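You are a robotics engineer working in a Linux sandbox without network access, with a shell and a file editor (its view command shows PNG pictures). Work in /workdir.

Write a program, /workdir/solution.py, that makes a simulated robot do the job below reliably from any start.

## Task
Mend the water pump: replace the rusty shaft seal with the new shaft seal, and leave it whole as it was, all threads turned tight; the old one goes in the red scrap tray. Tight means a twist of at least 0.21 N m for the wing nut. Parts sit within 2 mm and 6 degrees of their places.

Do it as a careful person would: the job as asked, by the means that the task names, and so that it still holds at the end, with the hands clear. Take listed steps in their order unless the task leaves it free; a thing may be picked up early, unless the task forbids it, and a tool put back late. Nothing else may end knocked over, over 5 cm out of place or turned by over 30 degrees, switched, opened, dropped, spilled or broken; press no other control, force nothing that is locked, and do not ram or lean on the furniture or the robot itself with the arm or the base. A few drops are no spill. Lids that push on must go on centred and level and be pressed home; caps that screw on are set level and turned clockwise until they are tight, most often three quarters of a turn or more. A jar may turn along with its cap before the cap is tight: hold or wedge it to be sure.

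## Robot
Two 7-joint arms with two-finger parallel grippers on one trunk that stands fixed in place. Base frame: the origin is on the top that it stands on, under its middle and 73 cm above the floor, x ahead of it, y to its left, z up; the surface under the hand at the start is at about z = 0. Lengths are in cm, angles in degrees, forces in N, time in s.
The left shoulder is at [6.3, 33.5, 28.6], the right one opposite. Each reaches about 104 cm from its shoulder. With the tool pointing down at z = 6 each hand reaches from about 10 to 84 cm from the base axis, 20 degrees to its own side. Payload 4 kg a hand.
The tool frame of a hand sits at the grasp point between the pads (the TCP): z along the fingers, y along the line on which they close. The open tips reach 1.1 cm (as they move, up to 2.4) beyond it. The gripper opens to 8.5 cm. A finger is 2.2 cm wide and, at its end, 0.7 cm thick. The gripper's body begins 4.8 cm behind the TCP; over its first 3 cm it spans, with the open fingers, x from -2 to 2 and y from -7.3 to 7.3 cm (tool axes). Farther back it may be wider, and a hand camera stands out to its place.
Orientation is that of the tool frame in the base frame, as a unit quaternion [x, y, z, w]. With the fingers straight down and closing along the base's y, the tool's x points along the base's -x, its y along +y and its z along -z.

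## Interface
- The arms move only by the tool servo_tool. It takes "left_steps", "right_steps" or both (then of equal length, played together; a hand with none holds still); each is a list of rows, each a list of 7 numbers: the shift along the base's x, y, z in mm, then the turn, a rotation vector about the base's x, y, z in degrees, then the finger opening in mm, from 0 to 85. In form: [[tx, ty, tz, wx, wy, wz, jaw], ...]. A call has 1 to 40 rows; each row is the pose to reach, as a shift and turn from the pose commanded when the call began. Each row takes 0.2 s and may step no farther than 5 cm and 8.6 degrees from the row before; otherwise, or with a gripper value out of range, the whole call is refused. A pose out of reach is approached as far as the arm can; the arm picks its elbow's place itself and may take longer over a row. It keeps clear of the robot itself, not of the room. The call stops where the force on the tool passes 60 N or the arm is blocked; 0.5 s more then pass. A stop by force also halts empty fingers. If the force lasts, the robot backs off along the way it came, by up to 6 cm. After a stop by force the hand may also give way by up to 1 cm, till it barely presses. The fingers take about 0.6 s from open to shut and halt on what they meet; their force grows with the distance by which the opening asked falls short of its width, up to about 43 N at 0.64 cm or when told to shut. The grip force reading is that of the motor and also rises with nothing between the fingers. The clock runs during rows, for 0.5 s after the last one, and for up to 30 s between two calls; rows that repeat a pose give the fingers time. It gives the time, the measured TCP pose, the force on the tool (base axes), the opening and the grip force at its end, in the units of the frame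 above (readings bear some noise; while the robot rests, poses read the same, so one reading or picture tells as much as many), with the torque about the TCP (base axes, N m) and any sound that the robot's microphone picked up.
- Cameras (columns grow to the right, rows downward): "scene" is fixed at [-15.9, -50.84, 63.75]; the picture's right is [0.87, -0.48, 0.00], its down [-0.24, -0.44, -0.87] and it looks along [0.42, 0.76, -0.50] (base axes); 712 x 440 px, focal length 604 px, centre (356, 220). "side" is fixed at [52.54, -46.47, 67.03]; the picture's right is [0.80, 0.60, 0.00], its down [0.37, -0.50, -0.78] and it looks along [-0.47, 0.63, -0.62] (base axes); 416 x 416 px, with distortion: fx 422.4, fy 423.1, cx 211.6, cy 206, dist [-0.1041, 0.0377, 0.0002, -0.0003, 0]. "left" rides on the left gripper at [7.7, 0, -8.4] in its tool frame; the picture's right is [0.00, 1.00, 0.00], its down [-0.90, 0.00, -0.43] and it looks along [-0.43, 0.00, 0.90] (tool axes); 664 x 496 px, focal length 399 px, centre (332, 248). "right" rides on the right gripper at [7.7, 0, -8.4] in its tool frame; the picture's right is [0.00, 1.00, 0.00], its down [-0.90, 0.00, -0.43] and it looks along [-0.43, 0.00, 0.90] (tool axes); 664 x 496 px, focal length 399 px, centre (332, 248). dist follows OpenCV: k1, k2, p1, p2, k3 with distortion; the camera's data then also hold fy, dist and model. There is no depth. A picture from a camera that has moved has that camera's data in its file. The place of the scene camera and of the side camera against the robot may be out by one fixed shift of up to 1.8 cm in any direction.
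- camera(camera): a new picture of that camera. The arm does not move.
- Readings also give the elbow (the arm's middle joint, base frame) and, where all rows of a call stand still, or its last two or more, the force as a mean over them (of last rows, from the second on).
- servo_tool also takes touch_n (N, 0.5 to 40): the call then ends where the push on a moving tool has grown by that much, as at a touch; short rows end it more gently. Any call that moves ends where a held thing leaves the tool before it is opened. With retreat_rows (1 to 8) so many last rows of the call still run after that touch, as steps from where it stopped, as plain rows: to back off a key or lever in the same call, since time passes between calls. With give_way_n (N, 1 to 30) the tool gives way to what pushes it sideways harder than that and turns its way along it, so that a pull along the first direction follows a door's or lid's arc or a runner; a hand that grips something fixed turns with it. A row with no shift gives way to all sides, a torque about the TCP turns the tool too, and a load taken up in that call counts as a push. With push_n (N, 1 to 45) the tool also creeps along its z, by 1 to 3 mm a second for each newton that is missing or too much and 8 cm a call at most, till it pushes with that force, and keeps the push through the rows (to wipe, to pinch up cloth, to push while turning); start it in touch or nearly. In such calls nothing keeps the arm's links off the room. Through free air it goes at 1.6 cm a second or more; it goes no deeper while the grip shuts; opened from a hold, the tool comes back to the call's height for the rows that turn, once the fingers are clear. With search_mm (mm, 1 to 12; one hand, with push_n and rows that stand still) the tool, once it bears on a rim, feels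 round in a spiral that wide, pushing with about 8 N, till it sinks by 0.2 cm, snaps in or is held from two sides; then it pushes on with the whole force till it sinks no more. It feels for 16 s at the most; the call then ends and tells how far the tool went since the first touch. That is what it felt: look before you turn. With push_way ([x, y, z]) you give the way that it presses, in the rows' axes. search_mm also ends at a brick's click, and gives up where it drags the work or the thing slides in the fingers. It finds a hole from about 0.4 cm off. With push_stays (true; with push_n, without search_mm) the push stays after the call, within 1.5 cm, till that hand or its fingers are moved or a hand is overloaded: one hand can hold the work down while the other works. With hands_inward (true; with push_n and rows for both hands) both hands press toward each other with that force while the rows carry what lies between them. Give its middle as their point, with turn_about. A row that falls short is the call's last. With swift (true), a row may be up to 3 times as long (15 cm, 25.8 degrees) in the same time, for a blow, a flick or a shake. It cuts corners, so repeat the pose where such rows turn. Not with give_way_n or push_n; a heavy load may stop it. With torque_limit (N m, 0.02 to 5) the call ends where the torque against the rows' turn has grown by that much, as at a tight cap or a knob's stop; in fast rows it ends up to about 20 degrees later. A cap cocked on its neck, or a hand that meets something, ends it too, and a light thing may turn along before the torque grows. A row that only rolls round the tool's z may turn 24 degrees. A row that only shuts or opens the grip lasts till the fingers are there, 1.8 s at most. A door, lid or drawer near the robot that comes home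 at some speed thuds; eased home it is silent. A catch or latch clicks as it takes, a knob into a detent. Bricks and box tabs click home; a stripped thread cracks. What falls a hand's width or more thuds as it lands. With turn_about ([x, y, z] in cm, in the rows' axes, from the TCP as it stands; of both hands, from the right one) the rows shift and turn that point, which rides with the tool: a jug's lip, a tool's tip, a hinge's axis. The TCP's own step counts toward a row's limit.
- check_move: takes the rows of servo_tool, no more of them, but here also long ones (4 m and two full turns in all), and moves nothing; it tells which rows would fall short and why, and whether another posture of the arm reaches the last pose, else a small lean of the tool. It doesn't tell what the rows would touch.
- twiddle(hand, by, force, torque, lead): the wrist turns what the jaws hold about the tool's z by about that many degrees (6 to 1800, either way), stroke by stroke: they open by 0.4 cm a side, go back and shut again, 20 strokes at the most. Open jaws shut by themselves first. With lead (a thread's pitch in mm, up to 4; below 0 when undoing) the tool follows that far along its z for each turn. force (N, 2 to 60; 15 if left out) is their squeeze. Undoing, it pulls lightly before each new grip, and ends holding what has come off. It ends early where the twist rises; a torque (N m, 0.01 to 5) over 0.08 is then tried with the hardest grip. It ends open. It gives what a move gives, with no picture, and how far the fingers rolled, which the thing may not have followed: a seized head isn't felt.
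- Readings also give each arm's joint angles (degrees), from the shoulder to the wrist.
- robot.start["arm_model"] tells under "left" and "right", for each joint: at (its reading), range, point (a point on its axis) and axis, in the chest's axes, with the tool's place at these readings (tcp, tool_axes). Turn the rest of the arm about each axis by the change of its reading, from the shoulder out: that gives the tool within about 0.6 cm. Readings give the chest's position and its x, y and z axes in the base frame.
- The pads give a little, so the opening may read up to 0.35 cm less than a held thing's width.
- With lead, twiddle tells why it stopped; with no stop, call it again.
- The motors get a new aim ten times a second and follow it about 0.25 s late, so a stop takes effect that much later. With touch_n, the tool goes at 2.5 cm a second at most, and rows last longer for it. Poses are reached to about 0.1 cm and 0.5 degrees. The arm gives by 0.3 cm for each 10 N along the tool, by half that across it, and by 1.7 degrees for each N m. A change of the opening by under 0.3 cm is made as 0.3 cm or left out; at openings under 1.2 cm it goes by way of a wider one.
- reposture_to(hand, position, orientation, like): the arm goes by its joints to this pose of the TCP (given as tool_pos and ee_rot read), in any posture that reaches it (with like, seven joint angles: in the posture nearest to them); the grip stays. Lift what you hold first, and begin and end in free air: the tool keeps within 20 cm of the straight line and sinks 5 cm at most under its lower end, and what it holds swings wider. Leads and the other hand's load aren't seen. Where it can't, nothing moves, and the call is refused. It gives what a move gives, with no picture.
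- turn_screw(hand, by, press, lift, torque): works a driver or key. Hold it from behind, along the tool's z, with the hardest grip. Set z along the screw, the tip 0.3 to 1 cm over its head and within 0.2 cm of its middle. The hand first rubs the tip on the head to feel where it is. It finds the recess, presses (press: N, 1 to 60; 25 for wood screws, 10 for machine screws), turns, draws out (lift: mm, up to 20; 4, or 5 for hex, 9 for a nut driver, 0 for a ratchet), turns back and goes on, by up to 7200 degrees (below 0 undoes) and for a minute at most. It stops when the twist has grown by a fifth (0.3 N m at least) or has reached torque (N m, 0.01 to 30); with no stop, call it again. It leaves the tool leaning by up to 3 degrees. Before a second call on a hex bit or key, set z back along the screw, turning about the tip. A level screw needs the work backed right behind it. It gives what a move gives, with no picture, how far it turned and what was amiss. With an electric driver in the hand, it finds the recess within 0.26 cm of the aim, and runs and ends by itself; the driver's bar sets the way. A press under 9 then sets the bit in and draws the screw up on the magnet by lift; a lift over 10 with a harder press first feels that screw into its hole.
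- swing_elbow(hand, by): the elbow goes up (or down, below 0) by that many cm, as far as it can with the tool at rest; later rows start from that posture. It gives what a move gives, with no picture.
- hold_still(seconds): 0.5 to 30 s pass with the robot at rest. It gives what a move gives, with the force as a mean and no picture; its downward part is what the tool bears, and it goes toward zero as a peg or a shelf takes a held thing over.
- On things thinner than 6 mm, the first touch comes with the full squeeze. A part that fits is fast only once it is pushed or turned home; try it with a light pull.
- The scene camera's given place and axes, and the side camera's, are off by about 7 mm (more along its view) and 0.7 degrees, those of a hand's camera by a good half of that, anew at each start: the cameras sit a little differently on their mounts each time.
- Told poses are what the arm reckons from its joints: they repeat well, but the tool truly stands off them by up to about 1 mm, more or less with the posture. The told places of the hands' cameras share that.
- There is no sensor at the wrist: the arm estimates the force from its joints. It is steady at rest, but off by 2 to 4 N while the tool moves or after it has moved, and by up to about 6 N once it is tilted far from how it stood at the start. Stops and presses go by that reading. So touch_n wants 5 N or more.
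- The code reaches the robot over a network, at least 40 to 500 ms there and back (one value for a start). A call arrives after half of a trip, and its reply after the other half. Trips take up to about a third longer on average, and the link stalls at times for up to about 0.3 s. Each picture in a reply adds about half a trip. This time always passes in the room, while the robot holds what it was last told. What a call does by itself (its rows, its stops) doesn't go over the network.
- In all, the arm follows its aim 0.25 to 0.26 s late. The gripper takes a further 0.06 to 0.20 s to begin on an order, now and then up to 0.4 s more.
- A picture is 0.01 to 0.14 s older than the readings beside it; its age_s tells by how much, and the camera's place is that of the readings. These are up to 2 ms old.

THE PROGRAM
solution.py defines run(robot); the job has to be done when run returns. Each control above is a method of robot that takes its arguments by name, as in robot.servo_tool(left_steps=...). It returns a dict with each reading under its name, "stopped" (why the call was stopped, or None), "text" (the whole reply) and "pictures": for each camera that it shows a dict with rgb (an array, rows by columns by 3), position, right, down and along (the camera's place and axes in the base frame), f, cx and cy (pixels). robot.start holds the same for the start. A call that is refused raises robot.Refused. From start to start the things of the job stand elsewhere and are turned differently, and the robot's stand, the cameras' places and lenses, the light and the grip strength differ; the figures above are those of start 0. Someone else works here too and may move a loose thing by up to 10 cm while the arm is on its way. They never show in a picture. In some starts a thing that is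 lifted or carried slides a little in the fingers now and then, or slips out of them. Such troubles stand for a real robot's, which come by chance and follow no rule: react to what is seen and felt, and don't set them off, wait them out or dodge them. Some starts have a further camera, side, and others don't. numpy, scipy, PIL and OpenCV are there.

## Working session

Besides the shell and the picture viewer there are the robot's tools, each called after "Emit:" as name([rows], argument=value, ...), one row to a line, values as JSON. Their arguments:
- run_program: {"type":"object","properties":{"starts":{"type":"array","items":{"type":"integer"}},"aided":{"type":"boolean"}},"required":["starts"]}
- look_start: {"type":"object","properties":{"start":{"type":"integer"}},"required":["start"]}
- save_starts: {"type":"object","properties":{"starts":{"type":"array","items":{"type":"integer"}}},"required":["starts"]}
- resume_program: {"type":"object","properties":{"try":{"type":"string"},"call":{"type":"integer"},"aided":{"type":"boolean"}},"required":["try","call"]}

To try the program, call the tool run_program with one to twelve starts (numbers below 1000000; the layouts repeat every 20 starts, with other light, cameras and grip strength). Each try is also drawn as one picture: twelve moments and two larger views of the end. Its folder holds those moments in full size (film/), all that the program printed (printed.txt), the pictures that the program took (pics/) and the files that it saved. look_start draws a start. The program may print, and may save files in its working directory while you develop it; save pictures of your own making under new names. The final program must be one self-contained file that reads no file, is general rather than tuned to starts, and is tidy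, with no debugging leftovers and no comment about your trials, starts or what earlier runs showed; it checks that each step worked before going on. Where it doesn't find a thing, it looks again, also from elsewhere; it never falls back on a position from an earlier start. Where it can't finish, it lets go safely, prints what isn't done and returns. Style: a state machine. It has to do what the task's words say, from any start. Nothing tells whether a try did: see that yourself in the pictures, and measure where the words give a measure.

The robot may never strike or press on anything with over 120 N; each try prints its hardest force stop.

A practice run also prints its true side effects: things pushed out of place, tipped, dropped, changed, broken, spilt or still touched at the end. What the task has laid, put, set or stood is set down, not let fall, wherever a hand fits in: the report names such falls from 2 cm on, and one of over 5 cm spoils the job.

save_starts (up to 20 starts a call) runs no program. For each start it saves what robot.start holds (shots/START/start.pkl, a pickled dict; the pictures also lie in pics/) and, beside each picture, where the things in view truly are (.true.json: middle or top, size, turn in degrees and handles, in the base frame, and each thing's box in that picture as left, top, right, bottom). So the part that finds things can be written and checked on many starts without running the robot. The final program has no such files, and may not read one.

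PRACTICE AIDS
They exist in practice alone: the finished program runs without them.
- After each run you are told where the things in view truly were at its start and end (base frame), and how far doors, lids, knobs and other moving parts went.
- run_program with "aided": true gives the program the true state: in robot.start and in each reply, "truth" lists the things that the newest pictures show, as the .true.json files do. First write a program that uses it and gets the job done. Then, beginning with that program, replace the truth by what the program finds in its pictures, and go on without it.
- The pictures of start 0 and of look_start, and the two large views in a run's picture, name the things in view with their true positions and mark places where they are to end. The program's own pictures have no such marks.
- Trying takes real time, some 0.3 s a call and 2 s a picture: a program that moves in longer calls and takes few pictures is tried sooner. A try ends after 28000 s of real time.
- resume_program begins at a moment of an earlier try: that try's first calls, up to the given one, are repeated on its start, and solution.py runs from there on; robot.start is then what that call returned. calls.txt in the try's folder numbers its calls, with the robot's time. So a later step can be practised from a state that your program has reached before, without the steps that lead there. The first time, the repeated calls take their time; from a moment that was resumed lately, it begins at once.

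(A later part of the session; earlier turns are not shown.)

```bash
cd /workdir && cat src/f_plan.py
```

```text
# ------------------------------------------------------------------ planning

HOVER = 5.0
NUT_OPENING = 4.5
RISES = (3, 7, 12, 17, 23, 30)


class Grasp(Pose):
    """The tool's pose in the frame of a thing that is that wide between the pads."""

    def __init__(self, pose, width, awkwardness=0.0):
        super().__init__(pose.t, pose.R)
        self.width, self.opening, self.awkwardness = width, width + SLACK, awkwardness


def grasps(kind, pose):
    """All ways to take a thing as it lies, with the pads closing along a level line."""
    flat = abs(pose.lean - 90) > 75
    across = pose.R[:, 1] if flat else np.cross(UP, pose.R[:, 2])
    yaws = heading(across) - 90 + np.arange(0, 360, kind.step if flat else 15)
    for (rank, (point, size, drop)), yaw, tilt in product(enumerate(kind.handles), yaws, range(-50, 66, 5)):
        tool = pose.inverse() @ tool_pose(pose(point), yaw, tilt)
        closing, lean = tool.R[:, 1] * np.sign(size), np.radians(abs(tilt))
        if np.linalg.norm(closing) < 0.89:
            continue
        width = np.linalg.norm(unit(closing) * size)
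        from_side = min(1.1, drop / 2 / (np.sin(lean) + 1e-6))
        from_tip = (drop - from_side * np.sin(lean)) / np.cos(lean)
        tool = tool @ Pose((np.sign(tilt) * (1.1 - from_side), 0, from_tip - tip_reach(width)))
        awkwardness = max(abs(tilt), 180 - tool.lean) + 25 * (rank > 0) + 40 * abs(size - width).min()
        for aside, higher in product((0, 0.5, -0.5) if abs(tilt) < 10 else (0,), (0, 0.25, 0.6, 0.95)):
            shift = aside * tool.R[:, 0] + higher * drop * pose.R[2]
            yield Grasp(tool.shifted(shift), width, awkwardness + 20 * abs(aside) + 19 * higher)


def lack(pose, grasp):
    """How far the hand has to rise for its fingers to clear level ground; infinite if more of it is too low."""
    balls = hand_balls(grasp.opening)
    heights = (pose @ grasp)(balls[:, :3])[:, 2] - balls[:, 3]
    return max(0.12 - heights.min(), 0.0) if heights[FINGER_BALLS:].min() > 0.3 else np.inf


def stances(kind, grasp, sway):
    """Poses over level ground, leant by up to sway, in which the held thing can be let go."""
    axis = unit(np.cross(UP, grasp.R[:, 2]))
    leans = np.unique(np.minimum(np.arange(0, sway + 1, 9), int(180 - grasp.lean)))
    poses = [kind.grounded(spin(lean * axis)) for lean in leans]
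    return [pose.raised(lack(pose, grasp)) for pose in poses if lack(pose, grasp) < 0.6]


def misfit(kind, grasp):
    """How far the pads would stand off the thing, or sink into it, in that grasp."""
    x, y, z = grasp.local(kind.shape.points).T
    between = y[(abs(x) < 1.1) & (z < tip_reach(grasp.width))]
    return abs(abs(between).max(initial=0) - grasp.width / 2)


def placings(spots, poses):
    """For each pose over level ground and each spot, the group of its turns about the vertical."""
    return [[upright(*spot, yaw=yaw) @ pose for yaw in range(0, 360, 20)] for pose in poses for spot in spots]


class Planner:
    """Finds poses and ways that keep an arm clear of everything. One arm works at a time."""

    def __init__(self, arms, scene):
        self.arms, self.scene = arms, scene

    def other(self, arm):
        return self.arms[self.arms[0] is arm]

    def rest_heading(self, arm):
        return -arm.sign * np.clip(abs(heading(arm.shoulder - self.scene.pump.t)), 85, 135)

    def rest_pose(self, arm):
        """High up beside the robot, with the arm leaning away from the pump."""
        return arm.links((self.rest_heading(arm), REST_LEAN, 85 - REST_LEAN, 0, 95, 0))[0]

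    def gaps(self, arm, tools, width, but=None, load=None):
        """For each tool pose, the gaps round the hand, the forearm and a body in the hand."""
        balls = hand_balls(width)
        if load:
            corners = load[1](load[0].corners[::4])
            balls = np.vstack([balls, np.c_[corners, np.zeros(len(corners))]])
        points = np.array([np.vstack([tool(balls[:, :3]), np.linspace(*arm.links(arm.posture(tool))[1:], 5)])
                           for tool in tools])
        own_shoulder = np.linalg.norm(points - arm.shoulder, axis=-1) - 9.5
        idle = self.other(arm)
        resting = upright(*idle.shoulder[:2], 0, self.rest_heading(idle))
        bodies = self.scene.bodies(but, (MOUNTED, LOOSE)) + [(RESTING_ARM, resting), (BACKGROUND, Pose())]
        nearest = np.min([distance_to(bodies, points, 9), own_shoulder, points[..., 2]], 0)
        return nearest - np.r_[balls[:, 3], [5.5] * 5]

    def crowding(self, arm, pose, grasp, but=None, rise=HOVER, margin=0.2):
        """How tight it is for the hand to come down on a thing at that pose; infinite if it can't."""
        tools = [(pose @ grasp).raised(h) for h in np.linspace(0, rise, 4)]
        if not (arm.reaches(tools[0]) and arm.reaches(tools[-1])):
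            return np.inf
        gaps = self.gaps(arm, tools, grasp.opening, but).min(0)
        free = gaps.min() > min(margin, 0.08) and gaps[FINGER_BALLS:].min() > margin
        return np.exp(-gaps / 1.2).sum() if free else np.inf

    def way(self, arm, goal, load=None):
        """A free way, straight up, across and straight down to the goal: the poses across, or None."""
        def gap(tools):
            return self.gaps(arm, tools, arm.width, load=load).min()

        def rises(tool):
            least = min(gap([tool]) - 0.1, 0.1)
            shafts = {h: line(tool, tool.raised(h), 2) for h in RISES}
            return [0] + [h for h, shaft in shafts.items() if all(map(arm.reaches, shaft)) and gap(shaft) > least]

        start = arm.pose
        heights = sorted(product(rises(start), rises(goal)),
                         key=lambda h: sum(h) + 3 * max(start.t[2] + h[0], goal.t[2] + h[1]))
        ends = [[arm.drawn_in(trunk, posture[5]) for trunk in (posture[0], arm.sign * 55)]
                for posture in (arm.posture(start), arm.posture(goal))]
        detours = list(product(*ends))
        choices = [(2.2, ()), (1.2, ()), *product((2.2, 1.2), detours), *product([0.2], [(), *detours])]
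        for (margin, detour), (up, down) in product(choices, heights):
            stops = [start.raised(up), *detour, goal.raised(down)]
            if gap(stops) > margin:
                across = stops[:1] + [tool for pair in zip(stops, stops[1:]) for tool in arm.arc(*pair)]
                if gap(across[::2]) > margin and gap(lines(across, 0.6 + margin, 4 * margin + 2)) > 0.8 * margin:
                    return across
        return None

    def steer(self, arm, tools, load):
        """Takes the hand through the poses; where it is narrow, slowly and by feel."""
        path = lines((arm.pose, *tools), STRIDE)
        gaps = self.gaps(arm, [arm.pose, *path], arm.width, load=load).min(1)
        for narrow, steps in groupby(range(len(path)), lambda i: gaps[i:i + 2].min() < 1.4):
            stretch = [path[i] for i in steps]
            for part in parts(lines((arm.pose, *stretch), 1.6, 4.2) if narrow else stretch):
                arm.glide(*part, **({"touch_n": 15} if narrow else {}))
                arm.raise_elbow()

    def retrace(self, arm, load):
        """Takes the hand out of a corner, back along its last way to a roomy place; tells whether it did."""
        if not arm.trail or self.way(arm, arm.drawn_in(arm.sign * 55, 0), load):
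            return False
        across = arm.trail.pop()
        top = arm.pose.at_height(max(arm.pose.t[2], across[-1].t[2]))
        back = line(arm.pose, top, 2) + arm.arc(top, across[-1]) + across[::-1]
        gaps = self.gaps(arm, back, arm.width, load=load).min(1)
        room = np.where(np.minimum.accumulate(gaps) > -0.2, gaps.clip(0, 2.3), 0)
        if room.any():
            self.steer(arm, back[:len(back) - room[::-1].argmax()], load)
        return room.any()

    def travel(self, arm, goal, load=None):
        """Moves the hand to the goal, up and over what is in the way."""
        idle = self.other(arm)
        if np.linalg.norm(idle.pose.t - self.rest_pose(idle).t) > 5:
            idle.swing(self.rest_pose(idle))
        arm.raise_elbow()
        while not (across := self.way(arm, goal, load)):
            if not self.retrace(arm, load):
                raise Setback("there is no free way")
        self.steer(arm, across, load)
        arm.trail.append(across)
        if across[-1].t[2] > goal.t[2] + 0.1:
            self.steer(arm, [goal], load)

    def in_view(self, tool, points, but):
        """Whether most of the points are in sight of the camera of a hand at that pose."""
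        return in_sight(tool(CAMERA_MOUNT.t), points, self.scene.bodies(but)).mean() > 0.75

    def lookouts(self, arm, points, but):
        """Free tool poses from which the camera has the points in sight, the handiest first."""
        for distance in (28, 38):
            back = Pose(-CAMERA_MOUNT(UP * distance))
            tools = [tool_pose(points.mean(0), yaw, tilt) @ back for yaw in range(0, 360, 15) for tilt in (-15, 0, 15)]
            for tool in sorted(filter(arm.reaches, tools), key=lambda tool: arm.effort(arm.pose, tool)):
                if self.gaps(arm, [tool], WIDE_OPEN).min() > 2.4 and self.in_view(tool, points, but):
                    yield tool

    def landings(self, arm, thing, grasp, goals):
        """Those of the goals at which the thing can be let go from that grasp, the best first."""
        for margin, group in product((2.4, 0.4), goals):
            reached = [pose for pose in group if arm.reaches(pose @ grasp)]
            for pose in sorted(reached, key=lambda pose: arm.effort(thing.pose @ grasp, pose @ grasp)):
                if np.isfinite(self.crowding(arm, pose, grasp, thing, HOVER + 3, margin)):
                    yield pose

    def transfer(self, arm, thing, options, goals):
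        """The best of the grasps that takes the thing to one of the goals that it has for that grasp."""
        rated = []
        for grasp in options:
            cost, tool = self.crowding(arm, thing.pose, grasp), (thing.pose @ grasp).raised(HOVER)
            if np.isfinite(cost):
                blind = thing.state == LOOSE and not self.in_view(tool, thing.cloud, thing)
                rated.append((-cost - grasp.awkwardness / 5 - 10 * blind - arm.effort(arm.pose, tool) / 400, grasp))
        return next((g for _, g in best(rated, len(rated)) if any(self.landings(arm, thing, g, goals(g)))), None)

    def sweep(self, arm, nut):
        """The least and greatest yaw between which the hand can turn to and fro over a nut."""
        point = (self.scene.pump @ nut.seat).t + UP * 3.3
        yaws = heading(point - arm.shoulder) + np.arange(12.5, 350, 5)
        tools = [tool_pose(point, yaw) for yaw in yaws]
        free = (self.gaps(arm, tools, NUT_OPENING, nut).min(1) > 0.05) & [arm.reaches(t) for t in tools]
        for n in range(39, 31, -1):
            firsts = [i for i in range(len(yaws) - n) if free[i:i + n + 1].all()]
            if firsts:
                i = firsts[len(firsts) // 2]
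                return yaws[i], yaws[i + n]
        return None

    def handiest_arm(self):
        """Of the arms that can turn both nuts, the one that has the pump at the easiest reach."""
        able = [arm for arm in self.arms if all(self.sweep(arm, nut) for nut in self.scene.nuts)]
        return min(able or self.arms, key=lambda arm: abs(apart(arm.shoulder, self.scene.pump.t) - 48))
```

```bash
cd /workdir && cat src/g_job.py
```

```text
# ------------------------------------------------------------ the state machine

TO_PUMP, TO_TRAY, TO_BENCH, TO_OPEN = "pump", "tray", "bench", "open"
OVERVIEWS = [((27, 16.5, 47), 0), ((30, 22, 50), 25), ((20, 14, 50), -20)]
PUMP_TOUR = [(-4, -12, 1), (-12, 0, 1), (-4, 12, 1), (11, 0, 1), (0, 0, 14)]
BENCH_TOUR = [(5, -20), (-8, -14), (30, -25), (25, -42), (48, -38), (40, 0),
              (30, 25), (48, 35), (25, 42), (5, 20), (-8, 14)]
AWKWARDNESS = (0, 4, 17, 32, 55, 80, 110, 300)
PITCH, THREAD_TURNS = 0.1, 6
THREAD_TOP = NUT_SEAT + PITCH * THREAD_TURNS
PINCH_HEIGHT = 2.62

# The fingers turn a wing nut like a spanner: SPANNER_GAP apart, with the wings between them.
# The wings then pry them open with about 30 N for each N m of twist.
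SPANNER_GAP, SPANNER_PLAY, SPANNER_HEIGHT = 1.2, 19.0, 3.55
SEATED_SQUEEZE, TIGHT_SQUEEZE = 3.0, 14.5
TIGHT_TWIST = 0.21


class Job:
    """Each state is a method that returns the next one."""

    def __init__(self, robot):
        self.robot = robot
        self.arms = [Arm(robot, "left"), Arm(robot, "right")]
        self.scene = Scene()
        self.planner = Planner(self.arms, self.scene)
        self.arm = self.main_arm = self.arms[0]
        self.thing = self.target = self.grasp = self.goal = None
        self.sure_hold = False
        self.overviews, self.shunned, self.tries = [], [], Counter()
        self.tour, self.views, self.examined = [], [], []

    def run(self):
        state = self.survey
        last_steps = {self.give_up: self.let_go, self.let_go: self.withdraw,
                      self.withdraw: self.report, self.report: None}
        while state:
            try:
                state = state()
            except (Setback, self.robot.Refused) as trouble:
                print(f"{state.__name__}: {trouble}")
                state = last_steps.get(state, self.recover)
            except Exception as trouble:
                print(f"Giving up: {trouble}.")
                state = last_steps.get(state, self.give_up)

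    def count(self, what, limit):
        """Keeps a step from being tried without end."""
        self.tries[what] += 1
        if self.tries[what] > limit:
            raise Stuck(f"could not {what}")
        return self.tries[what]

    def look(self):
        view = self.arm.look()
        if self.arm.lens.calibrated:
            self.scene.review(view)
        return view

    def use(self, arm):
        """Makes this the working arm."""
        if arm is not self.arm:
            self.planner.travel(self.arm, self.planner.rest_pose(self.arm))
            self.arm = arm
        if not arm.lens.calibrated:
            self.calibrate()

    def calibrate(self):
        """Finds the working camera's true place, and the pump's, from views all round the pump."""
        arm, scene = self.arm, self.scene
        views = [view for view in self.overviews if view.lens is arm.lens]
        for k, offset in enumerate(((-3, 3), (3, -3), (-3, -3), (3, 3))):
            point = scene.pump((*offset, 24.5))
            wanted = heading(point - arm.shoulder) - arm.sign * (50 + 85 * k)
            tools = [tool_pose(point + UP * h, wanted + d) for d in (0, 20, -20, 40, -40) for h in (0, 6)]
            free = [t for t in tools if arm.reaches(t) and self.planner.gaps(arm, [t], arm.width).min() > 2.5]
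            if free:
                self.planner.travel(arm, free[0])
                views.append(arm.look())
        arm.lens.offset = np.mean([view.offset for view in views], 0)
        scene.shift_pump(fit(views, scene.assembly(), scene.pump, (1, 1, 0, 0, 0, 5), span=1.5, lens=arm.lens))
        if sum(view.edge_score(scene.assembly()) > 0.45 for view in views) < 3:
            raise Setback("the pictures of the pump do not agree")
        arm.lens.calibrated = True
        for view in views:
            scene.review(view)
        self.overviews = []

    # ---- finding things

    def survey(self):
        """Looks over the bench with both hands and finds the pump."""
        (x, y, z), yaw = OVERVIEWS[self.count("find the pump", len(OVERVIEWS)) - 1]
        scene = self.scene
        for arm in self.arms:
            arm.swing(tool_pose((x, -arm.sign * y, z), arm.sign * yaw, 15))
        views = [arm.look() for arm in self.arms]
        self.overviews += views
        scene.leaflet = find_leaflet(self.overviews)
        found = best(f for view in views for f in detect(view, KINDS["pump"], scene.fixtures()))
        if not found or found[0][0] < SURE:
            return self.survey
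        pump = found[0][1]
        scene.place_pump(upright(*pump.t[:2], 0, pump.yaw))
        for view in self.overviews:
            scene.note_bench(view)
        self.arm = self.main_arm = self.planner.handiest_arm()
        self.calibrate()
        return self.choose

    def look_at(self, points, views):
        """Adds a picture of the points to the views, from a place that none of them was taken from."""
        for arm in (self.main_arm, self.planner.other(self.main_arm)):
            for tool in self.planner.lookouts(arm, points, self.thing):
                if all(apart(tool(CAMERA_MOUNT.t), view.pose.t) > 12 for view in views):
                    self.use(arm)
                    if arm.jaw < WIDE_OPEN and self.planner.gaps(arm, [arm.pose], WIDE_OPEN).min() > 0.5:
                        arm.set_jaw(WIDE_OPEN)
                    self.planner.travel(arm, tool)
                    views.append(self.look())
                    return

    def examine(self, point, views):
        """Looks at a sighting from three sides, and fits the thing to these pictures."""
        thing, others = self.thing, self.scene.bodies(self.thing)
        guess = Pose(point - thing.kind.middle).raised(PLATE_TOP)
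        close = [v for v in views if v.scale_at(point) > 10 and v.covers(thing.kind, guess, others, 0.5)]
        for _ in range(3 - len(close)):
            self.look_at(guess(thing.kind.cloud), close)
        if len(close) > 1 and thing.state != LOOSE:
            self.scene.relocate(thing, close[-4:])

    def search(self):
        """Lists where to look for a lost thing: round where it was, then all over the bench."""
        thing, scene = self.thing, self.scene
        self.count(f"find the {thing.name}", 12)
        self.tour = [(*thing.middle[:2], scene.top_at(thing.middle) + 1)] * 3 if thing.pose else []
        self.tour += [scene.pump(point) for point in PUMP_TOUR] + [(x, y, 1) for x, y in BENCH_TOUR]
        self.views, self.examined = [], []
        return self.scan

    def scan(self):
        """Looks at the next place of the tour, and more closely at whatever may be the thing."""
        thing, scene, views = self.thing, self.scene, self.views
        self.look_at(np.array([self.tour.pop(0)]), views)
        if len(views) > 2 and thing.state != LOOSE:
            scene.find_on_pin(thing, views[-4:])
            for point in sightings(views[-6:], thing.kind, scene.bodies(thing)):
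                if thing.state != LOOSE and all(apart(point, other) > 3 for other in self.examined):
                    self.examined.append(point)
                    self.examine(point, views)
        if thing.state == LOOSE:
            self.tour = []
        elif not self.tour:
            self.count(f"find the {thing.name} anywhere", 1)
        return self.choose

    # ---- deciding

    def choose(self):
        """Takes the next step from the state that the pump is in."""
        scene = self.scene
        if self.tour:
            return self.scan
        strays = scene.those(FALLEN) + [t for t in scene.things if t.astray and t is not scene.old_seal]
        if strays:
            self.thing, self.target = strays[0], TO_BENCH
        elif scene.old_seal.state == MOUNTED:
            stack = (*scene.nuts, scene.cover, scene.impeller, scene.old_seal)
            self.thing = next(thing for thing in stack if thing.state == MOUNTED)
            self.target = TO_TRAY if self.thing is scene.old_seal else TO_BENCH
        elif not scene.scrapped():
            self.thing, self.target = scene.old_seal, TO_TRAY
        elif scene.unfinished():
            self.thing, self.target = scene.unfinished()[0], TO_PUMP
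        else:
            return self.withdraw
        if self.target == TO_TRAY and scene.tray.state == MISSING:
            self.thing = scene.tray
        if self.thing.state in (MISSING, FALLEN):
            return self.search
        if self.thing.state == MOUNTED and self.target == TO_PUMP:
            return self.tighten if self.thing.threaded else self.start_thread
        return self.undo if self.thing.threaded else self.plan

    def goals(self, grasp):
        """Groups of poses in which the thing may be let go from that grasp, the better groups first."""
        scene, thing = self.scene, self.thing
        if self.target == TO_PUMP:
            seat = scene.pump @ thing.seat
            if thing not in scene.nuts:
                return [[seat]] if thing.kind.period else placings([seat.t], [Pose()])
            sweep = self.planner.sweep(self.main_arm, thing)
            return [[upright(*seat.t[:2], THREAD_TOP, sweep[1] - back + half) for half in (0, 180)]
                    for back in (10, 50) if sweep]
        if self.target == TO_TRAY:
            spots = [scene.tray.pose((x, 0, TRAY_FLOOR)) for x in (0, 2.5, -2.5)]
        else:
            spots = [spot for spot in scene.free_spots(thing, self.main_arm)
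                     if self.target != TO_OPEN or apart(spot, thing.middle) > 8]
        return placings(spots, stances(thing.kind, grasp, 180 if self.target == TO_OPEN else thing.kind.sway))

    def is_shunned(self, arm, tool):
        return any(arm is other and apart(tool.t, t.t) < 2 and np.linalg.norm(spin_of(tool.R @ t.R.T)) < 20
                   for other, t in self.shunned)

    def plan(self):
        """Picks an arm and a grasp. What can't go all the way goes by the bench, or first into the open."""
        thing, main, other = self.thing, self.main_arm, self.planner.other(self.main_arm)
        self.count(f"bring the {thing.name} to the {self.target}", 16)
        routes = [(TO_PUMP, main, 17)] if self.target == TO_PUMP else []
        routes += [(TO_TRAY, main, 300)] if self.target == TO_TRAY else []
        routes += [(target, arm, 300) for arm in (main, other)
                   for target in (TO_BENCH, TO_OPEN)[:1 + thing.astray]]
        routes.sort(key=lambda route: sum(arm is route[1] for arm, _ in self.shunned) // 3)
        every = list(grasps(thing.kind, thing.pose))
        for self.target, arm, limit in routes:
            for low, high in zip(AWKWARDNESS, AWKWARDNESS[1:]):
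                options = [g for g in every if low <= g.awkwardness < min(high, limit)
                           and not self.is_shunned(arm, thing.pose @ g)]
                self.grasp = self.planner.transfer(arm, thing, options, self.goals)
                if self.grasp:
                    self.use(arm)
                    return self.approach
        return self.make_room

    def make_room(self):
        """Where no grasp is left: moves a neighbour away, or allows those that failed once more."""
        thing, scene, tried = self.thing, self.scene, self.shunned
        self.shunned = []
        for nearness, self.thing in best((t.kind.radius - apart(t.middle, thing.middle), t)
                                         for t in scene.those(LOOSE) if t not in (thing, scene.tray)):
            if nearness > -7:
                self.target = TO_BENCH
                return self.plan
        if not tried:
            raise Stuck(f"no hand can get at the {thing.name}")
        return self.choose

    # ---- moving a thing

    def approach(self):
        """Goes to the thing and makes sure that it is still there."""
        arm, thing, planner = self.arm, self.thing, self.planner
        tool = thing.pose @ self.grasp
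        self.shunned.append((arm, tool))
        arm.set_jaw(self.grasp.opening)
        lookout = tool.raised(HOVER)
        if thing.state == LOOSE and not planner.in_view(lookout, thing.cloud, thing):
            lookout = next(planner.lookouts(arm, thing.cloud, thing), lookout)
        planner.travel(arm, lookout)
        view = self.look()
        if thing.state == MOUNTED:
            self.scene.inspect(view, thing)
        self.shunned.pop()
        now = thing.pose @ self.grasp
        moved = apart(now.t, tool.t) > 1 or np.linalg.norm(spin_of(now.R @ tool.R.T)) > 20
        free = np.isfinite(planner.crowding(arm, thing.pose, self.grasp, margin=-0.05))
        return self.take if thing.state in (MOUNTED, LOOSE) and free and not moved else self.choose

    def take(self):
        """Closes on the thing and lifts it clear."""
        arm, thing = self.arm, self.thing
        tool, state = thing.pose @ self.grasp, thing.state
        self.shunned.append((arm, tool))
        if np.linalg.norm(arm.pose.t - tool.raised(HOVER).t) > 2:
            self.planner.travel(arm, tool.raised(HOVER))
        arm.glide(tool.raised(HOVER - 1.5))
        if arm.feel(tool.t[2], 10) < 0.2:
            arm.set_jaw(0)
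        self.sure_hold = abs(arm.width - self.grasp.width) < 0.35 and not thing.astray
        if arm.jaw or arm.width < 0.2 or state == MOUNTED and not self.sure_hold:
            thing.state = MOUNTED if state == MOUNTED else FALLEN
            raise Setback(f"the fingers did not get the {thing.name}")
        thing.state, arm.load_width, self.shunned = HELD, arm.width, []
        foot = thing.kind.lowest(thing.pose)
        if foot > 5 and arm.feel(tool.t[2] + max(thing.pin_top - foot, 0) + 0.5, 15) > 0.3:
            arm.glide(tool)
            thing.state, thing.threaded = state, state == MOUNTED and thing in self.scene.nuts
            raise Setback(f"the {thing.name} does not come off")
        arm.glide(arm.pose.raised(2.2), step=1)
        return self.carry if self.sure_hold else self.find_hold

    def find_hold(self):
        """Looks how a thing that may have tumbled as the fingers shut now sits between them."""
        arm, kind = self.arm, self.thing.kind
        view = arm.look()
        middle = (view.tool @ self.grasp.inverse())(kind.middle)
        found = [(score, Grasp(pose.inverse() @ view.tool, arm.width))
                 for score, pose in locate([view], kind, middle, self.scene.bodies(self.thing))]
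        found = [(score - misfit(kind, grasp) / 4, grasp) for score, grasp in found]
        _, self.grasp = best([*found, (SURE - 0.1, Grasp(self.grasp, arm.width))])[0]
        return self.carry

    def check_hold(self, view):
        """Measures how the thing sits in the fingers; tells whether that worked."""
        thing, tool = self.thing, view.tool
        others, expected = self.scene.bodies(thing), tool @ self.grasp.inverse()
        guesses = [expected.turned(yaw) for yaw in ((0, -7, 7) if thing.kind.period else (0,))]
        (score, thing.pose), (slid, pose) = (
            best(settle([view], thing.kind, guess, freedom, others, span, tool.R) for guess in guesses)[0]
            for freedom, span in ((GRIPPED, 0.3), (SLID, 1.2)))
        if slid > score + 0.06:
            score, thing.pose = slid, pose
        if score > SURE - 0.15:
            self.grasp = Grasp(thing.pose.inverse() @ tool, self.grasp.width)
        return score > SURE - 0.15

    def carry(self):
        """Brings the thing over the best goal that there is a way to."""
        arm, thing, grasp = self.arm, self.thing, self.grasp
        self.count(f"carry the {thing.name}", 30)
        thing.pose, load = arm.pose @ grasp.inverse(), (thing.kind.shape, grasp.inverse())
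        for self.goal in islice(self.planner.landings(arm, thing, grasp, self.goals(grasp)), 12):
            rise = thing.pin_top - self.goal.t[2] + 2.2 if self.target == TO_PUMP else HOVER
            tool = (self.goal @ grasp).raised(rise)
            if self.planner.way(arm, tool, load):
                self.planner.travel(arm, tool, load)
                return self.line_up if self.target == TO_PUMP else self.check_spot
        if not self.planner.retrace(arm, load):
            self.target = TO_OPEN if self.target == TO_BENCH else TO_BENCH
        return self.carry

    def line_up(self):
        """Measures the held thing and the pump in one picture."""
        scene, view = self.scene, self.arm.look()
        if not self.check_hold(view):
            self.target = TO_BENCH
            return self.carry
        scene.refit_pump(view)
        self.goal = Pose((scene.pump @ self.thing.seat).t, self.goal.R).at_height(self.goal.t[2])
        return self.mount

    def check_spot(self):
        """Makes sure that the held thing can be set down where the hand is."""
        arm, thing, scene = self.arm, self.thing, self.scene
        view, tray, planned = arm.look(), scene.tray.pose, self.goal
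        self.sure_hold &= self.check_hold(view)
        scene.review(view)
        if self.target == TO_TRAY and (scene.tray.state != LOOSE or apart(tray.t, scene.tray.pose.t) > 0.7):
            self.target = TO_TRAY if scene.tray.state == LOOSE else TO_BENCH
            return self.carry
        held = arm.pose.raised(-HOVER) @ self.grasp.inverse()
        self.goal = held.raised(max(thing.kind.lowest(planned) - thing.kind.lowest(held), 0))
        room = distance_to(scene.bodies(thing), self.goal.raised(0.6)(thing.kind.shape.corners), 1).min()
        free = room > 0.5 and np.isfinite(self.planner.crowding(arm, self.goal, self.grasp, thing))
        return self.set_down if free and held.lean < planned.lean + 12 else self.carry

    def release(self, pose, state):
        self.thing.pose, self.thing.state = pose, state
        self.arm.set_jaw(self.grasp.opening)
        self.arm.lift(HOVER)

    def set_down(self):
        """Lowers the thing till it touches, and lets go. If it touches too early, it first looks again."""
        arm, thing, goal = self.arm, self.thing, self.goal
        early = all(arm.feel((goal @ self.grasp).t[2] - 0.8, force) > 1.5 for force in (6, 9))
        if early and self.sure_hold:
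            self.sure_hold = False
            arm.lift(3)
            return self.carry
        stands = self.sure_hold and goal.lean < 15
        self.release(upright(*goal.t[:2], self.scene.floor(thing, goal.t), goal.yaw), LOOSE if stands else FALLEN)
        self.look()
        return self.choose

    def mount(self):
        """Slips the thing over its shaft or studs and presses it home. What won't go on is taken up afresh."""
        arm, thing, scene = self.arm, self.thing, self.scene
        tool = self.goal @ self.grasp
        above = tool.raised(thing.pin_top - self.goal.t[2] + 0.8)
        arm.glide(above, step=0.8)
        if all(arm.feel(tool.t[2] - 0.5, force) > 0.9 for force in (7, 9)):
            arm.find_hole()
        if arm.pose.t[2] > tool.t[2] + 0.4:
            arm.glide(arm.pose.at_height(above.t[2] + 1.4), step=0.8)
            if self.count(f"fit the {thing.name}", 15) % 3 == 0:
                self.target, self.sure_hold = TO_BENCH, False
            return self.carry
        if thing is scene.new_seal:
            arm.feel(tool.t[2] - 1.5, 24)
        self.release(self.goal, MOUNTED)
        gap = scene.inspect(arm.look(), thing) - self.goal.t[2]
        turned = thing is scene.impeller and abs(wrap(thing.pose.yaw - self.goal.yaw, thing.kind.period)) > 4
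        if abs(gap) > 0.2 or turned:
            thing.state = LOOSE
            raise Setback(f"the {thing.name} is not on its seat")
        return self.choose

    # ---- the wing nuts

    def over_nut(self, way, across):
        """Goes over the nut, ready to turn it that way. Gives the hand's yaw and where it has to stop."""
        arm, nut = self.main_arm, self.thing
        self.use(arm)
        sweep = self.planner.sweep(arm, nut)
        if not sweep:
            raise Stuck(f"there is no room to turn the {nut.name}")
        first, last = sweep[::way]

        def aligned():
            return first + way * (way * (nut.pose.yaw + across - first) % 180)

        arm.set_jaw(NUT_OPENING)
        self.planner.travel(arm, tool_pose(nut.pose.t + UP * (HOVER + 2.5), aligned()))
        self.scene.inspect(arm.look(), nut)
        arm.roll(aligned() - (first + wrap(arm.pose.yaw - first - way * 90) + way * 90))
        arm.glide(tool_pose(nut.pose.t + UP * (HOVER + 0.5), aligned()))
        return aligned(), first, last

    def fit_spanner(self, way):
        yaw, first, last = self.over_nut(way, 90 + way * 10)
        if self.arm.feel(self.thing.pose.t[2] + SPANNER_HEIGHT, 10) > 0.2:
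            raise Setback(f"the fingers met something over the {self.thing.name}")
        return last - yaw, way * min(abs(last - first), 170 + SPANNER_PLAY)

    def drive(self, angle, **options):
        """Turns the spanner by the angle, following the thread. Tells how much of it is left."""
        arm, nut = self.arm, self.thing
        start = arm.pose
        arm.roll(angle, PITCH * angle / 380, None if arm.jaw == SPANNER_GAP else SPANNER_GAP, **options)
        left = angle / 2 - wrap(arm.pose.yaw - start.yaw - angle / 2)
        nut.pose = upright(*nut.pose.t[:2], arm.pose.t[2] - SPANNER_HEIGHT,
                           arm.pose.yaw - 90 - np.sign(angle) * SPANNER_PLAY)
        return left

    def leave_nut(self):
        """Lets go of the nut and tells the height of its foot."""
        self.arm.set_jaw(NUT_OPENING)
        self.arm.glide(self.arm.pose.raised(HOVER - 1), step=2)
        return self.scene.inspect(self.arm.look(), self.thing)

    def undo(self):
        """Turns a nut off its thread; it stays loose on the stud."""
        arm, nut = self.arm, self.thing
        self.count(f"undo the {nut.name}", 5)
        angle, stroke = self.fit_spanner(1)
        nut.tight = False
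        needed = 360 * max(THREAD_TOP - nut.pose.t[2], 0) / PITCH + 180
        for _ in range(60):
            left = self.drive(angle)
            needed -= angle - left
            angle = left
            if left < 10:
                if needed < 0:
                    break
                top = THREAD_TOP + SPANNER_HEIGHT
                arm.roll(left - stroke, min(top - arm.pose.t[2], 0), NUT_OPENING)
                needed, angle = needed + stroke - 180, stroke
        nut.threaded = self.leave_nut() < THREAD_TOP - 0.15
        return self.choose

    def start_thread(self):
        """Presses a nut lightly on its thread and turns it in."""
        arm, nut = self.arm, self.thing
        self.count(f"start the {nut.name} on its thread", 5)
        yaw, _, last = self.over_nut(-1, 0)
        if arm.feel(nut.pose.t[2] + PINCH_HEIGHT, 10) > 0.2:
            raise Setback(f"the fingers met something over the {nut.name}")
        arm.set_jaw(0)
        arm.glide(arm.pose.raised(-0.08))
        arm.roll(last - yaw, -0.07)
        nut.pose = upright(*nut.pose.t, arm.pose.yaw)
        nut.threaded = True
        self.leave_nut()
        return self.run_down

    def run_down(self):
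        """Spins a started nut down to about a turn over its seat."""
        arm, nut = self.arm, self.thing
        angle, stroke = self.fit_spanner(-1)
        for k in range(2 * THREAD_TURNS - 2):
            if k:
                arm.roll(-stroke, 0, NUT_OPENING)
            if self.drive(stroke if k else angle, torque_limit=0.5) < -5 or arm.squeeze > SEATED_SQUEEZE:
                break
        nut.threaded = self.leave_nut() < THREAD_TOP - 0.02 * k
        return self.choose

    def tighten(self):
        """Turns a nut on in small steps till its twist pries the fingers hard enough."""
        arm, nut = self.arm, self.thing
        self.count(f"tighten the {nut.name}", 6)
        angle, stroke = self.fit_spanner(-1)
        arm.set_jaw(SPANNER_GAP)
        for _ in range(90):
            if arm.squeeze >= TIGHT_SQUEEZE:
                break
            if angle > -3:
                arm.roll(angle - stroke, 0, NUT_OPENING)
                arm.set_jaw(SPANNER_GAP)
                angle = stroke
            step = max(angle, -4 if arm.squeeze > SEATED_SQUEEZE else -18)
            angle -= step - self.drive(step)
        firm, loaded = arm.squeeze >= TIGHT_SQUEEZE, arm.twist()
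        arm.set_jaw(NUT_OPENING)
        twist, height = loaded - arm.twist(), self.leave_nut()
        print(f"The {nut.name} took a twist of {twist:.2f} N m.")
        nut.threaded = height < THREAD_TOP - 0.1
        nut.tight = firm and twist > TIGHT_TWIST and height < NUT_SEAT + 0.2
        return self.choose

    # ---- setbacks and the end

    def recover(self):
        """Backs off after a setback and takes stock of the hand."""
        self.count("get past the setbacks", 30)
        arm, thing = self.arm, self.thing
        if not self.main_arm.lens.calibrated:
            return self.survey
        if thing and thing.state == HELD:
            arm.set_jaw(0)
            thing.pose = arm.pose @ self.grasp.inverse()
            if arm.width > 0.2:
                arm.load_width = arm.width
                arm.lift(3)
                return self.carry
            thing.state = FALLEN
        if arm.jaw <= SPANNER_GAP:
            arm.set_jaw(NUT_OPENING if arm.jaw else arm.width + SLACK)
        arm.lift(HOVER if arm.pose.t[2] < 22 else 0)
        self.look()
        return self.choose

    def give_up(self):
        """Brings what the hand still holds over the bare bench."""
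        arm, thing = self.arm, self.thing
        if thing and thing.state == HELD:
            spots = self.scene.free_spots(thing, arm)
            tools = [tool_pose((*spot, 18), arm.pose.yaw + yaw) for spot in spots for yaw in (0, 90, 180, 270)]
            for tool in islice(filter(arm.reaches, tools), 1):
                self.planner.travel(arm, tool, (thing.kind.shape, self.grasp.inverse()))
        return self.let_go

    def let_go(self):
        """Lowers what the hand still holds till it touches, and opens the fingers."""
        arm = self.arm
        if self.thing and self.thing.state == HELD:
            arm.follow(line(arm.pose, arm.pose.at_height(2), 0.5), checked=False, touch_n=7)
        arm.set_jaw(min(arm.width + 2.5, WIDE_OPEN))
        return self.withdraw

    def withdraw(self):
        self.arm.feel(max(self.arm.pose.t[2], 30), 15)
        return self.report

    def report(self):
        scene = self.scene
        left = [f"the {thing.name} is not " + ("tight" if thing.state == MOUNTED else "on the pump")
                for thing in scene.unfinished()]
        left += ["the rusty seal is not in the scrap tray"] * (not scene.scrapped())
        print("Not done: " + "; ".join(left) + "." if left else "The pump is mended.")


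def run(robot):
    Job(robot).run()
```

```bash
cd /workdir && cat src/e_scene.py src/b_shapes.py
```

```text
# ------------------------------------------------------------- the work place

# A missing thing most likely stands on its foot somewhere; a fallen one may lie any way.
MOUNTED, LOOSE, HELD, MISSING, FALLEN = "mounted", "loose", "held", "missing", "fallen"
SURE = 0.5

MAST = Shape(Solid(5.4, 0, 8, tint="black"), Solid(box(-10, 6, -3.5, 3.5), 7, 12, tint="black"),
             Solid(2.4, 0, 70, Pose((0, 0, 11), turn("y", -12.5)), tint="black"))
COLUMN = Shape(Solid(4.7, 0, 33))
REST_LEAN = 25.0
RESTING_ARM = Shape(Solid(5, -7, 7, Pose(UP * SHOULDER_HEIGHT, turn("x", 90))),
                    Solid(5.3, 4, 47, Pose(UP * SHOULDER_HEIGHT, turn("y", REST_LEAN))))
BACKGROUND = Shape(Solid(box(60, 70, -150, 150), 0, 150),
                   *[Solid(box(-30, 70, y - 40, y + 40), 0, 28) for y in (-96, 96)])


class Thing:
    """One of the job's things: where it was last seen, and where on the pump it belongs."""

    def __init__(self, name, kind, state, seat=(0, 0, 0), pin_top=0.0):
        self.name, self.kind, self.state = name, KINDS[kind], state
        self.seat, self.pin_top = Pose(seat), pin_top
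        self.pose = None
        self.threaded = self.tight = kind == "nut"

    @property
    def body(self):
        return self.kind.shape, self.pose

    @property
    def middle(self):
        return self.pose(self.kind.middle)

    @property
    def cloud(self):
        return self.pose(self.kind.cloud)

    @property
    def astray(self):
        """Whether it lies loose on the pump, or not on its foot."""
        return self.state == LOOSE and (self.pose.lean > 4 or self.pose.t[2] > 2)


class Scene:
    """Where everything is, as far as the pictures have shown."""

    def __init__(self):
        self.pump = self.leaflet = None
        self.bench = np.zeros(MAP.shape[:2], bool)
        self.nuts = [Thing(f"{which} wing nut", "nut", MOUNTED, (0, y, NUT_SEAT), STUD_TOP)
                     for which, y in zip(("first", "second"), STUDS)]
        self.cover = Thing("cover", "cover", MOUNTED, UP * COVER_SEAT, STUD_TOP)
        self.impeller = Thing("impeller", "impeller", MOUNTED, UP * IMPELLER_SEAT, SHAFT_TOP)
        self.old_seal = Thing("rusty seal", "old seal", MOUNTED, UP * SEAL_SEAT, SHAFT_TOP)
        self.new_seal = Thing("new seal", "new seal", MISSING, UP * SEAL_SEAT, SHAFT_TOP)
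        self.tray = Thing("scrap tray", "tray", MISSING)
        self.things = [self.tray, self.cover, self.impeller, *self.nuts, self.old_seal, self.new_seal]

    def those(self, *states):
        return [thing for thing in self.things if thing.state in states]

    def fixtures(self):
        robot = [(MAST, Pose()), (COLUMN, upright(6, 33)), (COLUMN, upright(6, -33))]
        return robot + [(LEAFLET, self.leaflet)] * bool(self.leaflet)

    def bodies(self, but=None, states=(MOUNTED, LOOSE, HELD)):
        enclosed = self.impeller if self.cover.state == MOUNTED else None
        things = [thing for thing in self.those(*states) if thing not in (but, enclosed)]
        return [(PUMP, self.pump), *self.fixtures(), *[thing.body for thing in things]]

    def place_pump(self, pose):
        self.pump = pose
        for thing in self.those(MOUNTED):
            thing.pose = pose @ thing.seat

    def shift_pump(self, move):
        self.pump = move @ self.pump
        for thing in self.those(MOUNTED):
            thing.pose = move @ thing.pose

    def assembly(self):
        return [(PUMP, self.pump)] + [thing.body for thing in self.those(MOUNTED)]

    def unfinished(self):
        """The parts that are not yet in place, in the order in which they go on."""
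        return [thing for thing in (self.new_seal, self.impeller, self.cover, *self.nuts)
                if thing.state != MOUNTED or thing in self.nuts and not thing.tight]

    def over_tray(self, point):
        return self.tray.state == LOOSE and bool((abs(self.tray.pose.local(point)[:2]) < (6, 4.5)).all())

    def scrapped(self):
        seal = self.old_seal
        return seal.state == LOOSE and self.over_tray(seal.middle)

    def floor(self, thing, spot):
        """Height of what the thing would rest on at that spot."""
        point = (*spot[:2], 0)
        if thing is self.tray:
            return 0.0
        if abs(self.pump.local(point)).max() < 7:
            return PLATE_TOP
        return TRAY_FLOOR if self.over_tray(point) else 0.0

    def top_at(self, point):
        """Height of the topmost thing at that place."""
        plumb = np.linspace((*point[:2], 0), (*point[:2], 30), 61)
        return plumb[distance_to(self.bodies(), plumb, 1) < 0.5, 2].max(initial=0.0)

    def note_bench(self, view):
        self.bench |= view.from_above(view.tinted("bench") > view.silhouette(self.bodies()), 0) > 0.5

    def refit_pump(self, view, but=None):
        """Takes up the small offset of the arm in its present posture."""
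        riders = [t for t in self.those(MOUNTED) if t is not but and t not in self.nuts]
        others = [t.body for t in self.those(MOUNTED, HELD) if t not in riders]
        self.shift_pump(fit([view], [(PUMP, self.pump)] + [t.body for t in riders],
                            self.pump, (0.1, 0.1, 0, 0, 0, 0), others))

    def inspect(self, view, thing):
        """Measures the turn and the height of a part on its pin; returns the height of its foot."""
        self.refit_pump(view, thing)
        kind, others, seat = thing.kind, self.bodies(thing), self.pump @ thing.seat
        freedom = (0.02, 0.02, 0.3, 0, 0, 10 * (kind.period > 0))
        expected = upright(*seat.t[:2], thing.pose.t[2], thing.pose.yaw)
        guesses = [seat.at_height(z).turned(yaw) for z in np.arange(seat.t[2], thing.pin_top, 0.3)
                   for yaw in range(0, kind.period % 360 or 1, 12)]
        score, pose = best(settle([view], kind, guess, freedom, others)
                           for guess in (expected, *likeliest([view], kind, guesses, others, 0)))[0]
        if score < SURE - 0.15:
            thing.state, thing.threaded, thing.tight = FALLEN, False, False
            raise Setback(f"the {thing.name} is not in its place")
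        thing.pose = upright(*seat.t[:2], pose.t[2], pose.yaw)
        return pose.t[2]

    def review(self, view):
        """Brings the loose things up to date with a picture."""
        shown = []
        for thing in self.those(LOOSE):
            others = self.bodies(thing)
            if view.covers(thing.kind, thing.pose, others):
                score, pose = settle([view], thing.kind, thing.pose, ON_LEVEL, others, 0.5)
                if score > SURE - 0.1:
                    thing.pose = pose
                    shown.append(thing)
                elif np.linalg.norm(view.pose.t - thing.middle) < 50:
                    thing.state = FALLEN if thing.astray else MISSING
        for thing in self.those(MISSING) + [t for t in self.those(LOOSE) if t not in shown and not t.astray]:
            others = self.bodies(thing)
            for score, pose in best(detect(view, thing.kind, others, lambda spot: self.floor(thing, spot))):
                moved = thing.state == LOOSE and score > SURE + 0.15 and 1 < apart(pose.t, thing.pose.t) < 15
                if (moved or thing.state == MISSING and score > SURE) and view.covers(thing.kind, pose, others):
                    thing.pose, thing.state = pose, LOOSE
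        self.note_bench(view)

    def oddness(self, thing, pose):
        """What to take off the score of a pose in which the thing would hover, sink in or be upside down."""
        points = pose(thing.kind.shape.points)
        gap = min(points[:, 2].min(), distance_to(self.bodies(thing), points, 5).min())
        return np.clip((abs(gap) - 0.35) / 4, 0, 0.2) + 0.12 * (pose.lean > 130)

    def adopt(self, thing, views, found, least):
        """Takes the best of the scored poses as that of the lost thing, if its score is high enough."""
        kind, others = thing.kind, self.bodies(thing)
        for score, pose in best((score - self.oddness(thing, pose), pose) for score, pose in found):
            floor = self.floor(thing, pose.t)
            if pose.lean < 25 and abs(pose.t[2] - floor) < 1:
                rival, level = settle(views, kind, upright(*pose.t[:2], floor, pose.yaw), ON_LEVEL, others, 0.3)
                score, pose = best([(rival - self.oddness(thing, level), level), (score - 0.03, pose)])[0]
            edges = np.mean([view.edge_score([(kind.shape, pose)], others) for view in views])
            if score > least and edges > SURE - 0.13:
                thing.pose, thing.state = pose, LOOSE

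    def find_on_pin(self, thing, views):
        """Finds the thing if it has fallen over its shaft or stud."""
        kind, others, seat = thing.kind, self.bodies(thing), self.pump @ thing.seat
        views = [view for view in views if view.covers(kind, seat.at_height(thing.pin_top), others)]
        if len(views) > 1:
            guesses = [seat.raised(h).turned(kind.period * k / 12) for h in (0, 1.5, 3) for k in range(12)]
            found = refine(views, kind, likeliest(views, kind, guesses, others, 1), others, 1)
            self.adopt(thing, views, [(score, pose) for score, pose in found if pose.lean < 90], SURE + 0.08)

    def relocate(self, thing, views):
        """Finds the thing, however it lies, in close pictures of one place."""
        kind, others = thing.kind, self.bodies(thing)
        for point in sightings(views, kind, others):
            close = [view for view in views if view.covers(kind, Pose(point - kind.middle), others, 0.4)]
            if len(close) > 1 and thing.state != LOOSE:
                self.adopt(thing, close, locate(close, kind, point, others), SURE - 0.03)

    def free_spots(self, thing, arm):
        """Spots of bare bench for the thing, the roomiest and handiest first."""
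        bare = cv2.morphologyEx(self.bench.astype(np.uint8), cv2.MORPH_CLOSE, disc(3))
        edge = cv2.distanceTransform(np.pad(bare, 1), cv2.DIST_L2, 5)[1:-1, 1:-1] * CELL
        spots, edge = MAP[::4, ::4].reshape(-1, 2), edge[::4, ::4].ravel() - thing.kind.radius
        room = distance_to(self.bodies(thing), np.c_[spots, np.full(len(spots), 0.3)], 20) - thing.kind.radius
        reach = np.linalg.norm(spots - arm.shoulder[:2], axis=1)
        column = np.hypot(spots[:, 0] - 6, abs(spots[:, 1]) - 33)
        merit = (np.minimum(room, 6) - 0.1 * np.linalg.norm(spots - self.pump(2 * thing.seat.t)[:2], axis=1)
                 - 0.3 * np.maximum([abs(reach - 47) - 14, 20 - column, 8 - spots[:, 0]], 0).sum(0))
        merit[(edge < 0.5) | (room < 1.5)] = -np.inf
        chosen = []
        while len(chosen) < 10 and np.isfinite(merit.max()):
            chosen.append(spots[merit.argmax()])
            merit[np.linalg.norm(spots - chosen[-1], axis=1) < 7] = -np.inf
        return chosen


# ------------------------------------------------------- shapes of the things
# The pump's frame: z along the shaft, the studs on y, the outlet toward -x.
# A part's frame lies in the middle of its foot and is turned like the pump's.

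ALONG_X = np.array([[0.0, 0, 1], [1, 0, 0], [0, 1, 0]])
STUDS = (-5.6, 5.6)
STUD_TOP, SHAFT_TOP = 15.8, 14.0
SEAL_SEAT, IMPELLER_SEAT, COVER_SEAT, NUT_SEAT = 10.7, 12.2, 10.4, 14.1
PLATE_TOP, TRAY_FLOOR = 0.6, 0.4
WING = [(0.82, 0.12), (1.6, 1.1), (1.45, 1.9), (1.03, 1.9), (0.48, 0.8)]
VANE = [(1.02, 0.51), (1.16, 1.3), (0.99, 2.06), (0.54, 2.78)]

PLATE = Solid(box(-7, 7, -7, 7), 0, PLATE_TOP)
PUMP = Shape(
    PLATE,
    *[Solid(0.47, 1.12, 1.13, Pose((x, y, 0))) for x in (-5.8, 5.8) for y in (-5.8, 5.8)],
    Solid(5.2, PLATE_TOP, 7.8, tint="black", traced=False),
    Solid(4.7, 2.0, 7.8, tint="green", traced=False),
    Solid(box(-7.6, -3, -2.7, 2.7), 2, 6.5, tint="black", traced=False),
    Solid(4.2, 7.8, 9.6, tint="green", traced=False),
    Solid(4.4, 9.6, COVER_SEAT, tint="green"),
    Solid(box(-1.1, 1.1, -6.6, 6.6), 9.5, COVER_SEAT + 0.05, tint="green", traced=False),
    Solid(3.52, COVER_SEAT, SEAL_SEAT, tint="steel"),
    Solid(0.5, SEAL_SEAT, SHAFT_TOP - 0.15, traced=False),
    Solid(0.41, SHAFT_TOP - 1, SHAFT_TOP),
    *[Solid(0.3, COVER_SEAT, STUD_TOP - 0.2, Pose((0, y, 0)), traced=False) for y in STUDS],
    *[Solid(0.2, STUD_TOP - 1, STUD_TOP, Pose((0, y, 0))) for y in STUDS])
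COVER = Shape(
    Solid(4.2, 0, 3.3, tint="green"),
    Solid(3.6, 0, 0.005),
    Solid(4.0, 3.0, 3.78, tint="green"),
    Solid(1.7, 3.7, 5.8, tint="green", traced=False),
    Solid(1.61, 5.99, 6.0, bore=1.23, tint="brass"),
    Solid(1.18, -6.6, -3, Pose((0, 0, 1.7), ALONG_X), tint="green"),
    Solid(box(-0.3, 0.3, -5, 5), 0, 3, tint="green", traced=False),
    *[Solid(0.84, 0, 3.7, Pose((0, y, 0)), bore=0.36, tint="green") for y in STUDS])
NUT = Shape(
    Solid(0.75, 0, 0.93, bore=0.33, tint="brass"),
    *[Solid(WING, -0.16, 0.16, Pose(R=turn("z", a) @ ALONG_X), tint="brass") for a in (0, 180)])
IMPELLER = Shape(
    Solid(2.9, 0, 0.25, bore=0.55, tint="brass"),
    Solid(1.1, 0.1, 1.9, bore=0.55, tint="brass"),
    *[Solid(bar(VANE[i], VANE[i + 1], 0.15), 0.25, 0.9 - 0.08 * i, Pose(R=turn("z", a)), tint="brass")
      for i in range(3) for a in range(0, 360, 60)])
NEW_SEAL = Shape(Solid(1.26, 0, 1.5, bore=0.58, tint="black"))
OLD_SEAL = Shape(Solid(1.26, 0, 1.5, bore=0.58, tint="rust"))
WHOLE_PUMP = Shape(*PUMP.solids,
                   *[s.moved(Pose(UP * COVER_SEAT)) for s in COVER.solids],
                   *[s.moved(Pose((0, y, NUT_SEAT))) for s in NUT.solids for y in STUDS])
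TRAY = Shape(Solid(box(-6.3, 6.3, -4.8, 4.8), 0, TRAY_FLOOR, tint="red", traced=False),
             *[Solid(box(x - 0.15, x + 0.15, -4.7, 4.7), 0, 3, tint="red") for x in (-6.35, 6.35)],
             *[Solid(box(-6.2, 6.2, y - 0.15, y + 0.15), 0, 3, tint="red") for y in (-4.85, 4.85)])
LEAFLET = Shape(Solid(box(-0.05, 0, -21, 21), 0, 29.7, Pose(R=turn("y", 27)), tint="print"),
                Solid([(0.2, 0), (19.3, 0), (13.4, 26)], -20.9, 20.9, Pose(R=turn("x", 90)), traced=False))


class Kind:
    """How a kind of thing looks and where the fingers can take it.

    middle:   height of its middle over its foot
    blob:     radius of its patch of colour, seen from above
    period:   the turn after which it looks the same again (0 if it is round)
    step:     the turn from one way of gripping it to the next
    sway:     the greatest lean at which it may be let go
    handles:  for each place that the pads can close on, the usual one first: its middle, its width
              along x, y and z (0 where they can't), and how far below the middle the finger tips go
    """

    def __init__(self, shape, tint, middle, blob, period, step=0.0, sway=0.0, handles=()):
        self.shape, self.tint, self.middle, self.blob = shape, tint, UP * middle, blob
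        self.period, self.step, self.sway, self.handles = period, step, sway, handles
        self.radius = np.hypot(*shape.corners.T[:2]).max()
        corners = shape.corners[::len(shape.corners) // 30 | 1] - self.middle
        self.cloud = self.middle + np.vstack([corners * scale for scale in (0.95, 0.65, 0.35)])

    def lowest(self, pose):
        return pose(self.shape.corners)[:, 2].min()

    def grounded(self, rotation):
        """The pose in which it touches level ground when it is turned like that."""
        pose = Pose(-rotation @ self.middle, rotation)
        return pose.raised(-self.lowest(pose))


SEAL_HANDLE = ((0, 0, 0.8), (2.57, 2.57, 1.5), 0.55)
KINDS = {
    "pump": Kind(WHOLE_PUMP, "green", middle=12.0, blob=4.6, period=360),
    "tray": Kind(TRAY, "red", middle=1.5, blob=5.5, period=180),
    "nut": Kind(NUT, "brass", middle=0.8, blob=0.9, period=180, step=30, sway=36,
                handles=[((0, 0, 1.1), (0, 3.2, 0), 0.8), ((0, 0, 0.55), (1.5, 3.2, 2.6), 0.35)]),
    "cover": Kind(COVER, "green", middle=2.0, blob=4.2, period=360, step=22.5, sway=45,
                  handles=[((0, 0, 5.1), (3.4, 3.4, 0), 0.9), ((-5.8, 0, 1.7), (0, 2.4, 2.4), 0.8),
                           *[((0, 1.04 * y, 1.85), (1.7, 0, 3.7), 0.8) for y in STUDS]]),
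    "impeller": Kind(IMPELLER, "brass", middle=0.6, blob=2.9, period=60, step=22.5, sway=63,
                     handles=[((0, 0, 1.5), (2.2, 2.2, 0), 0.5), ((0, 0, 0.2), (5.8, 5.8, 0), 0.9)]),
    "old seal": Kind(OLD_SEAL, "rust", middle=0.75, blob=1.3, period=0, step=7.5, sway=180, handles=[SEAL_HANDLE]),
    "new seal": Kind(NEW_SEAL, "black", middle=0.75, blob=1.3, period=0, step=7.5, sway=45, handles=[SEAL_HANDLE]),
}
```

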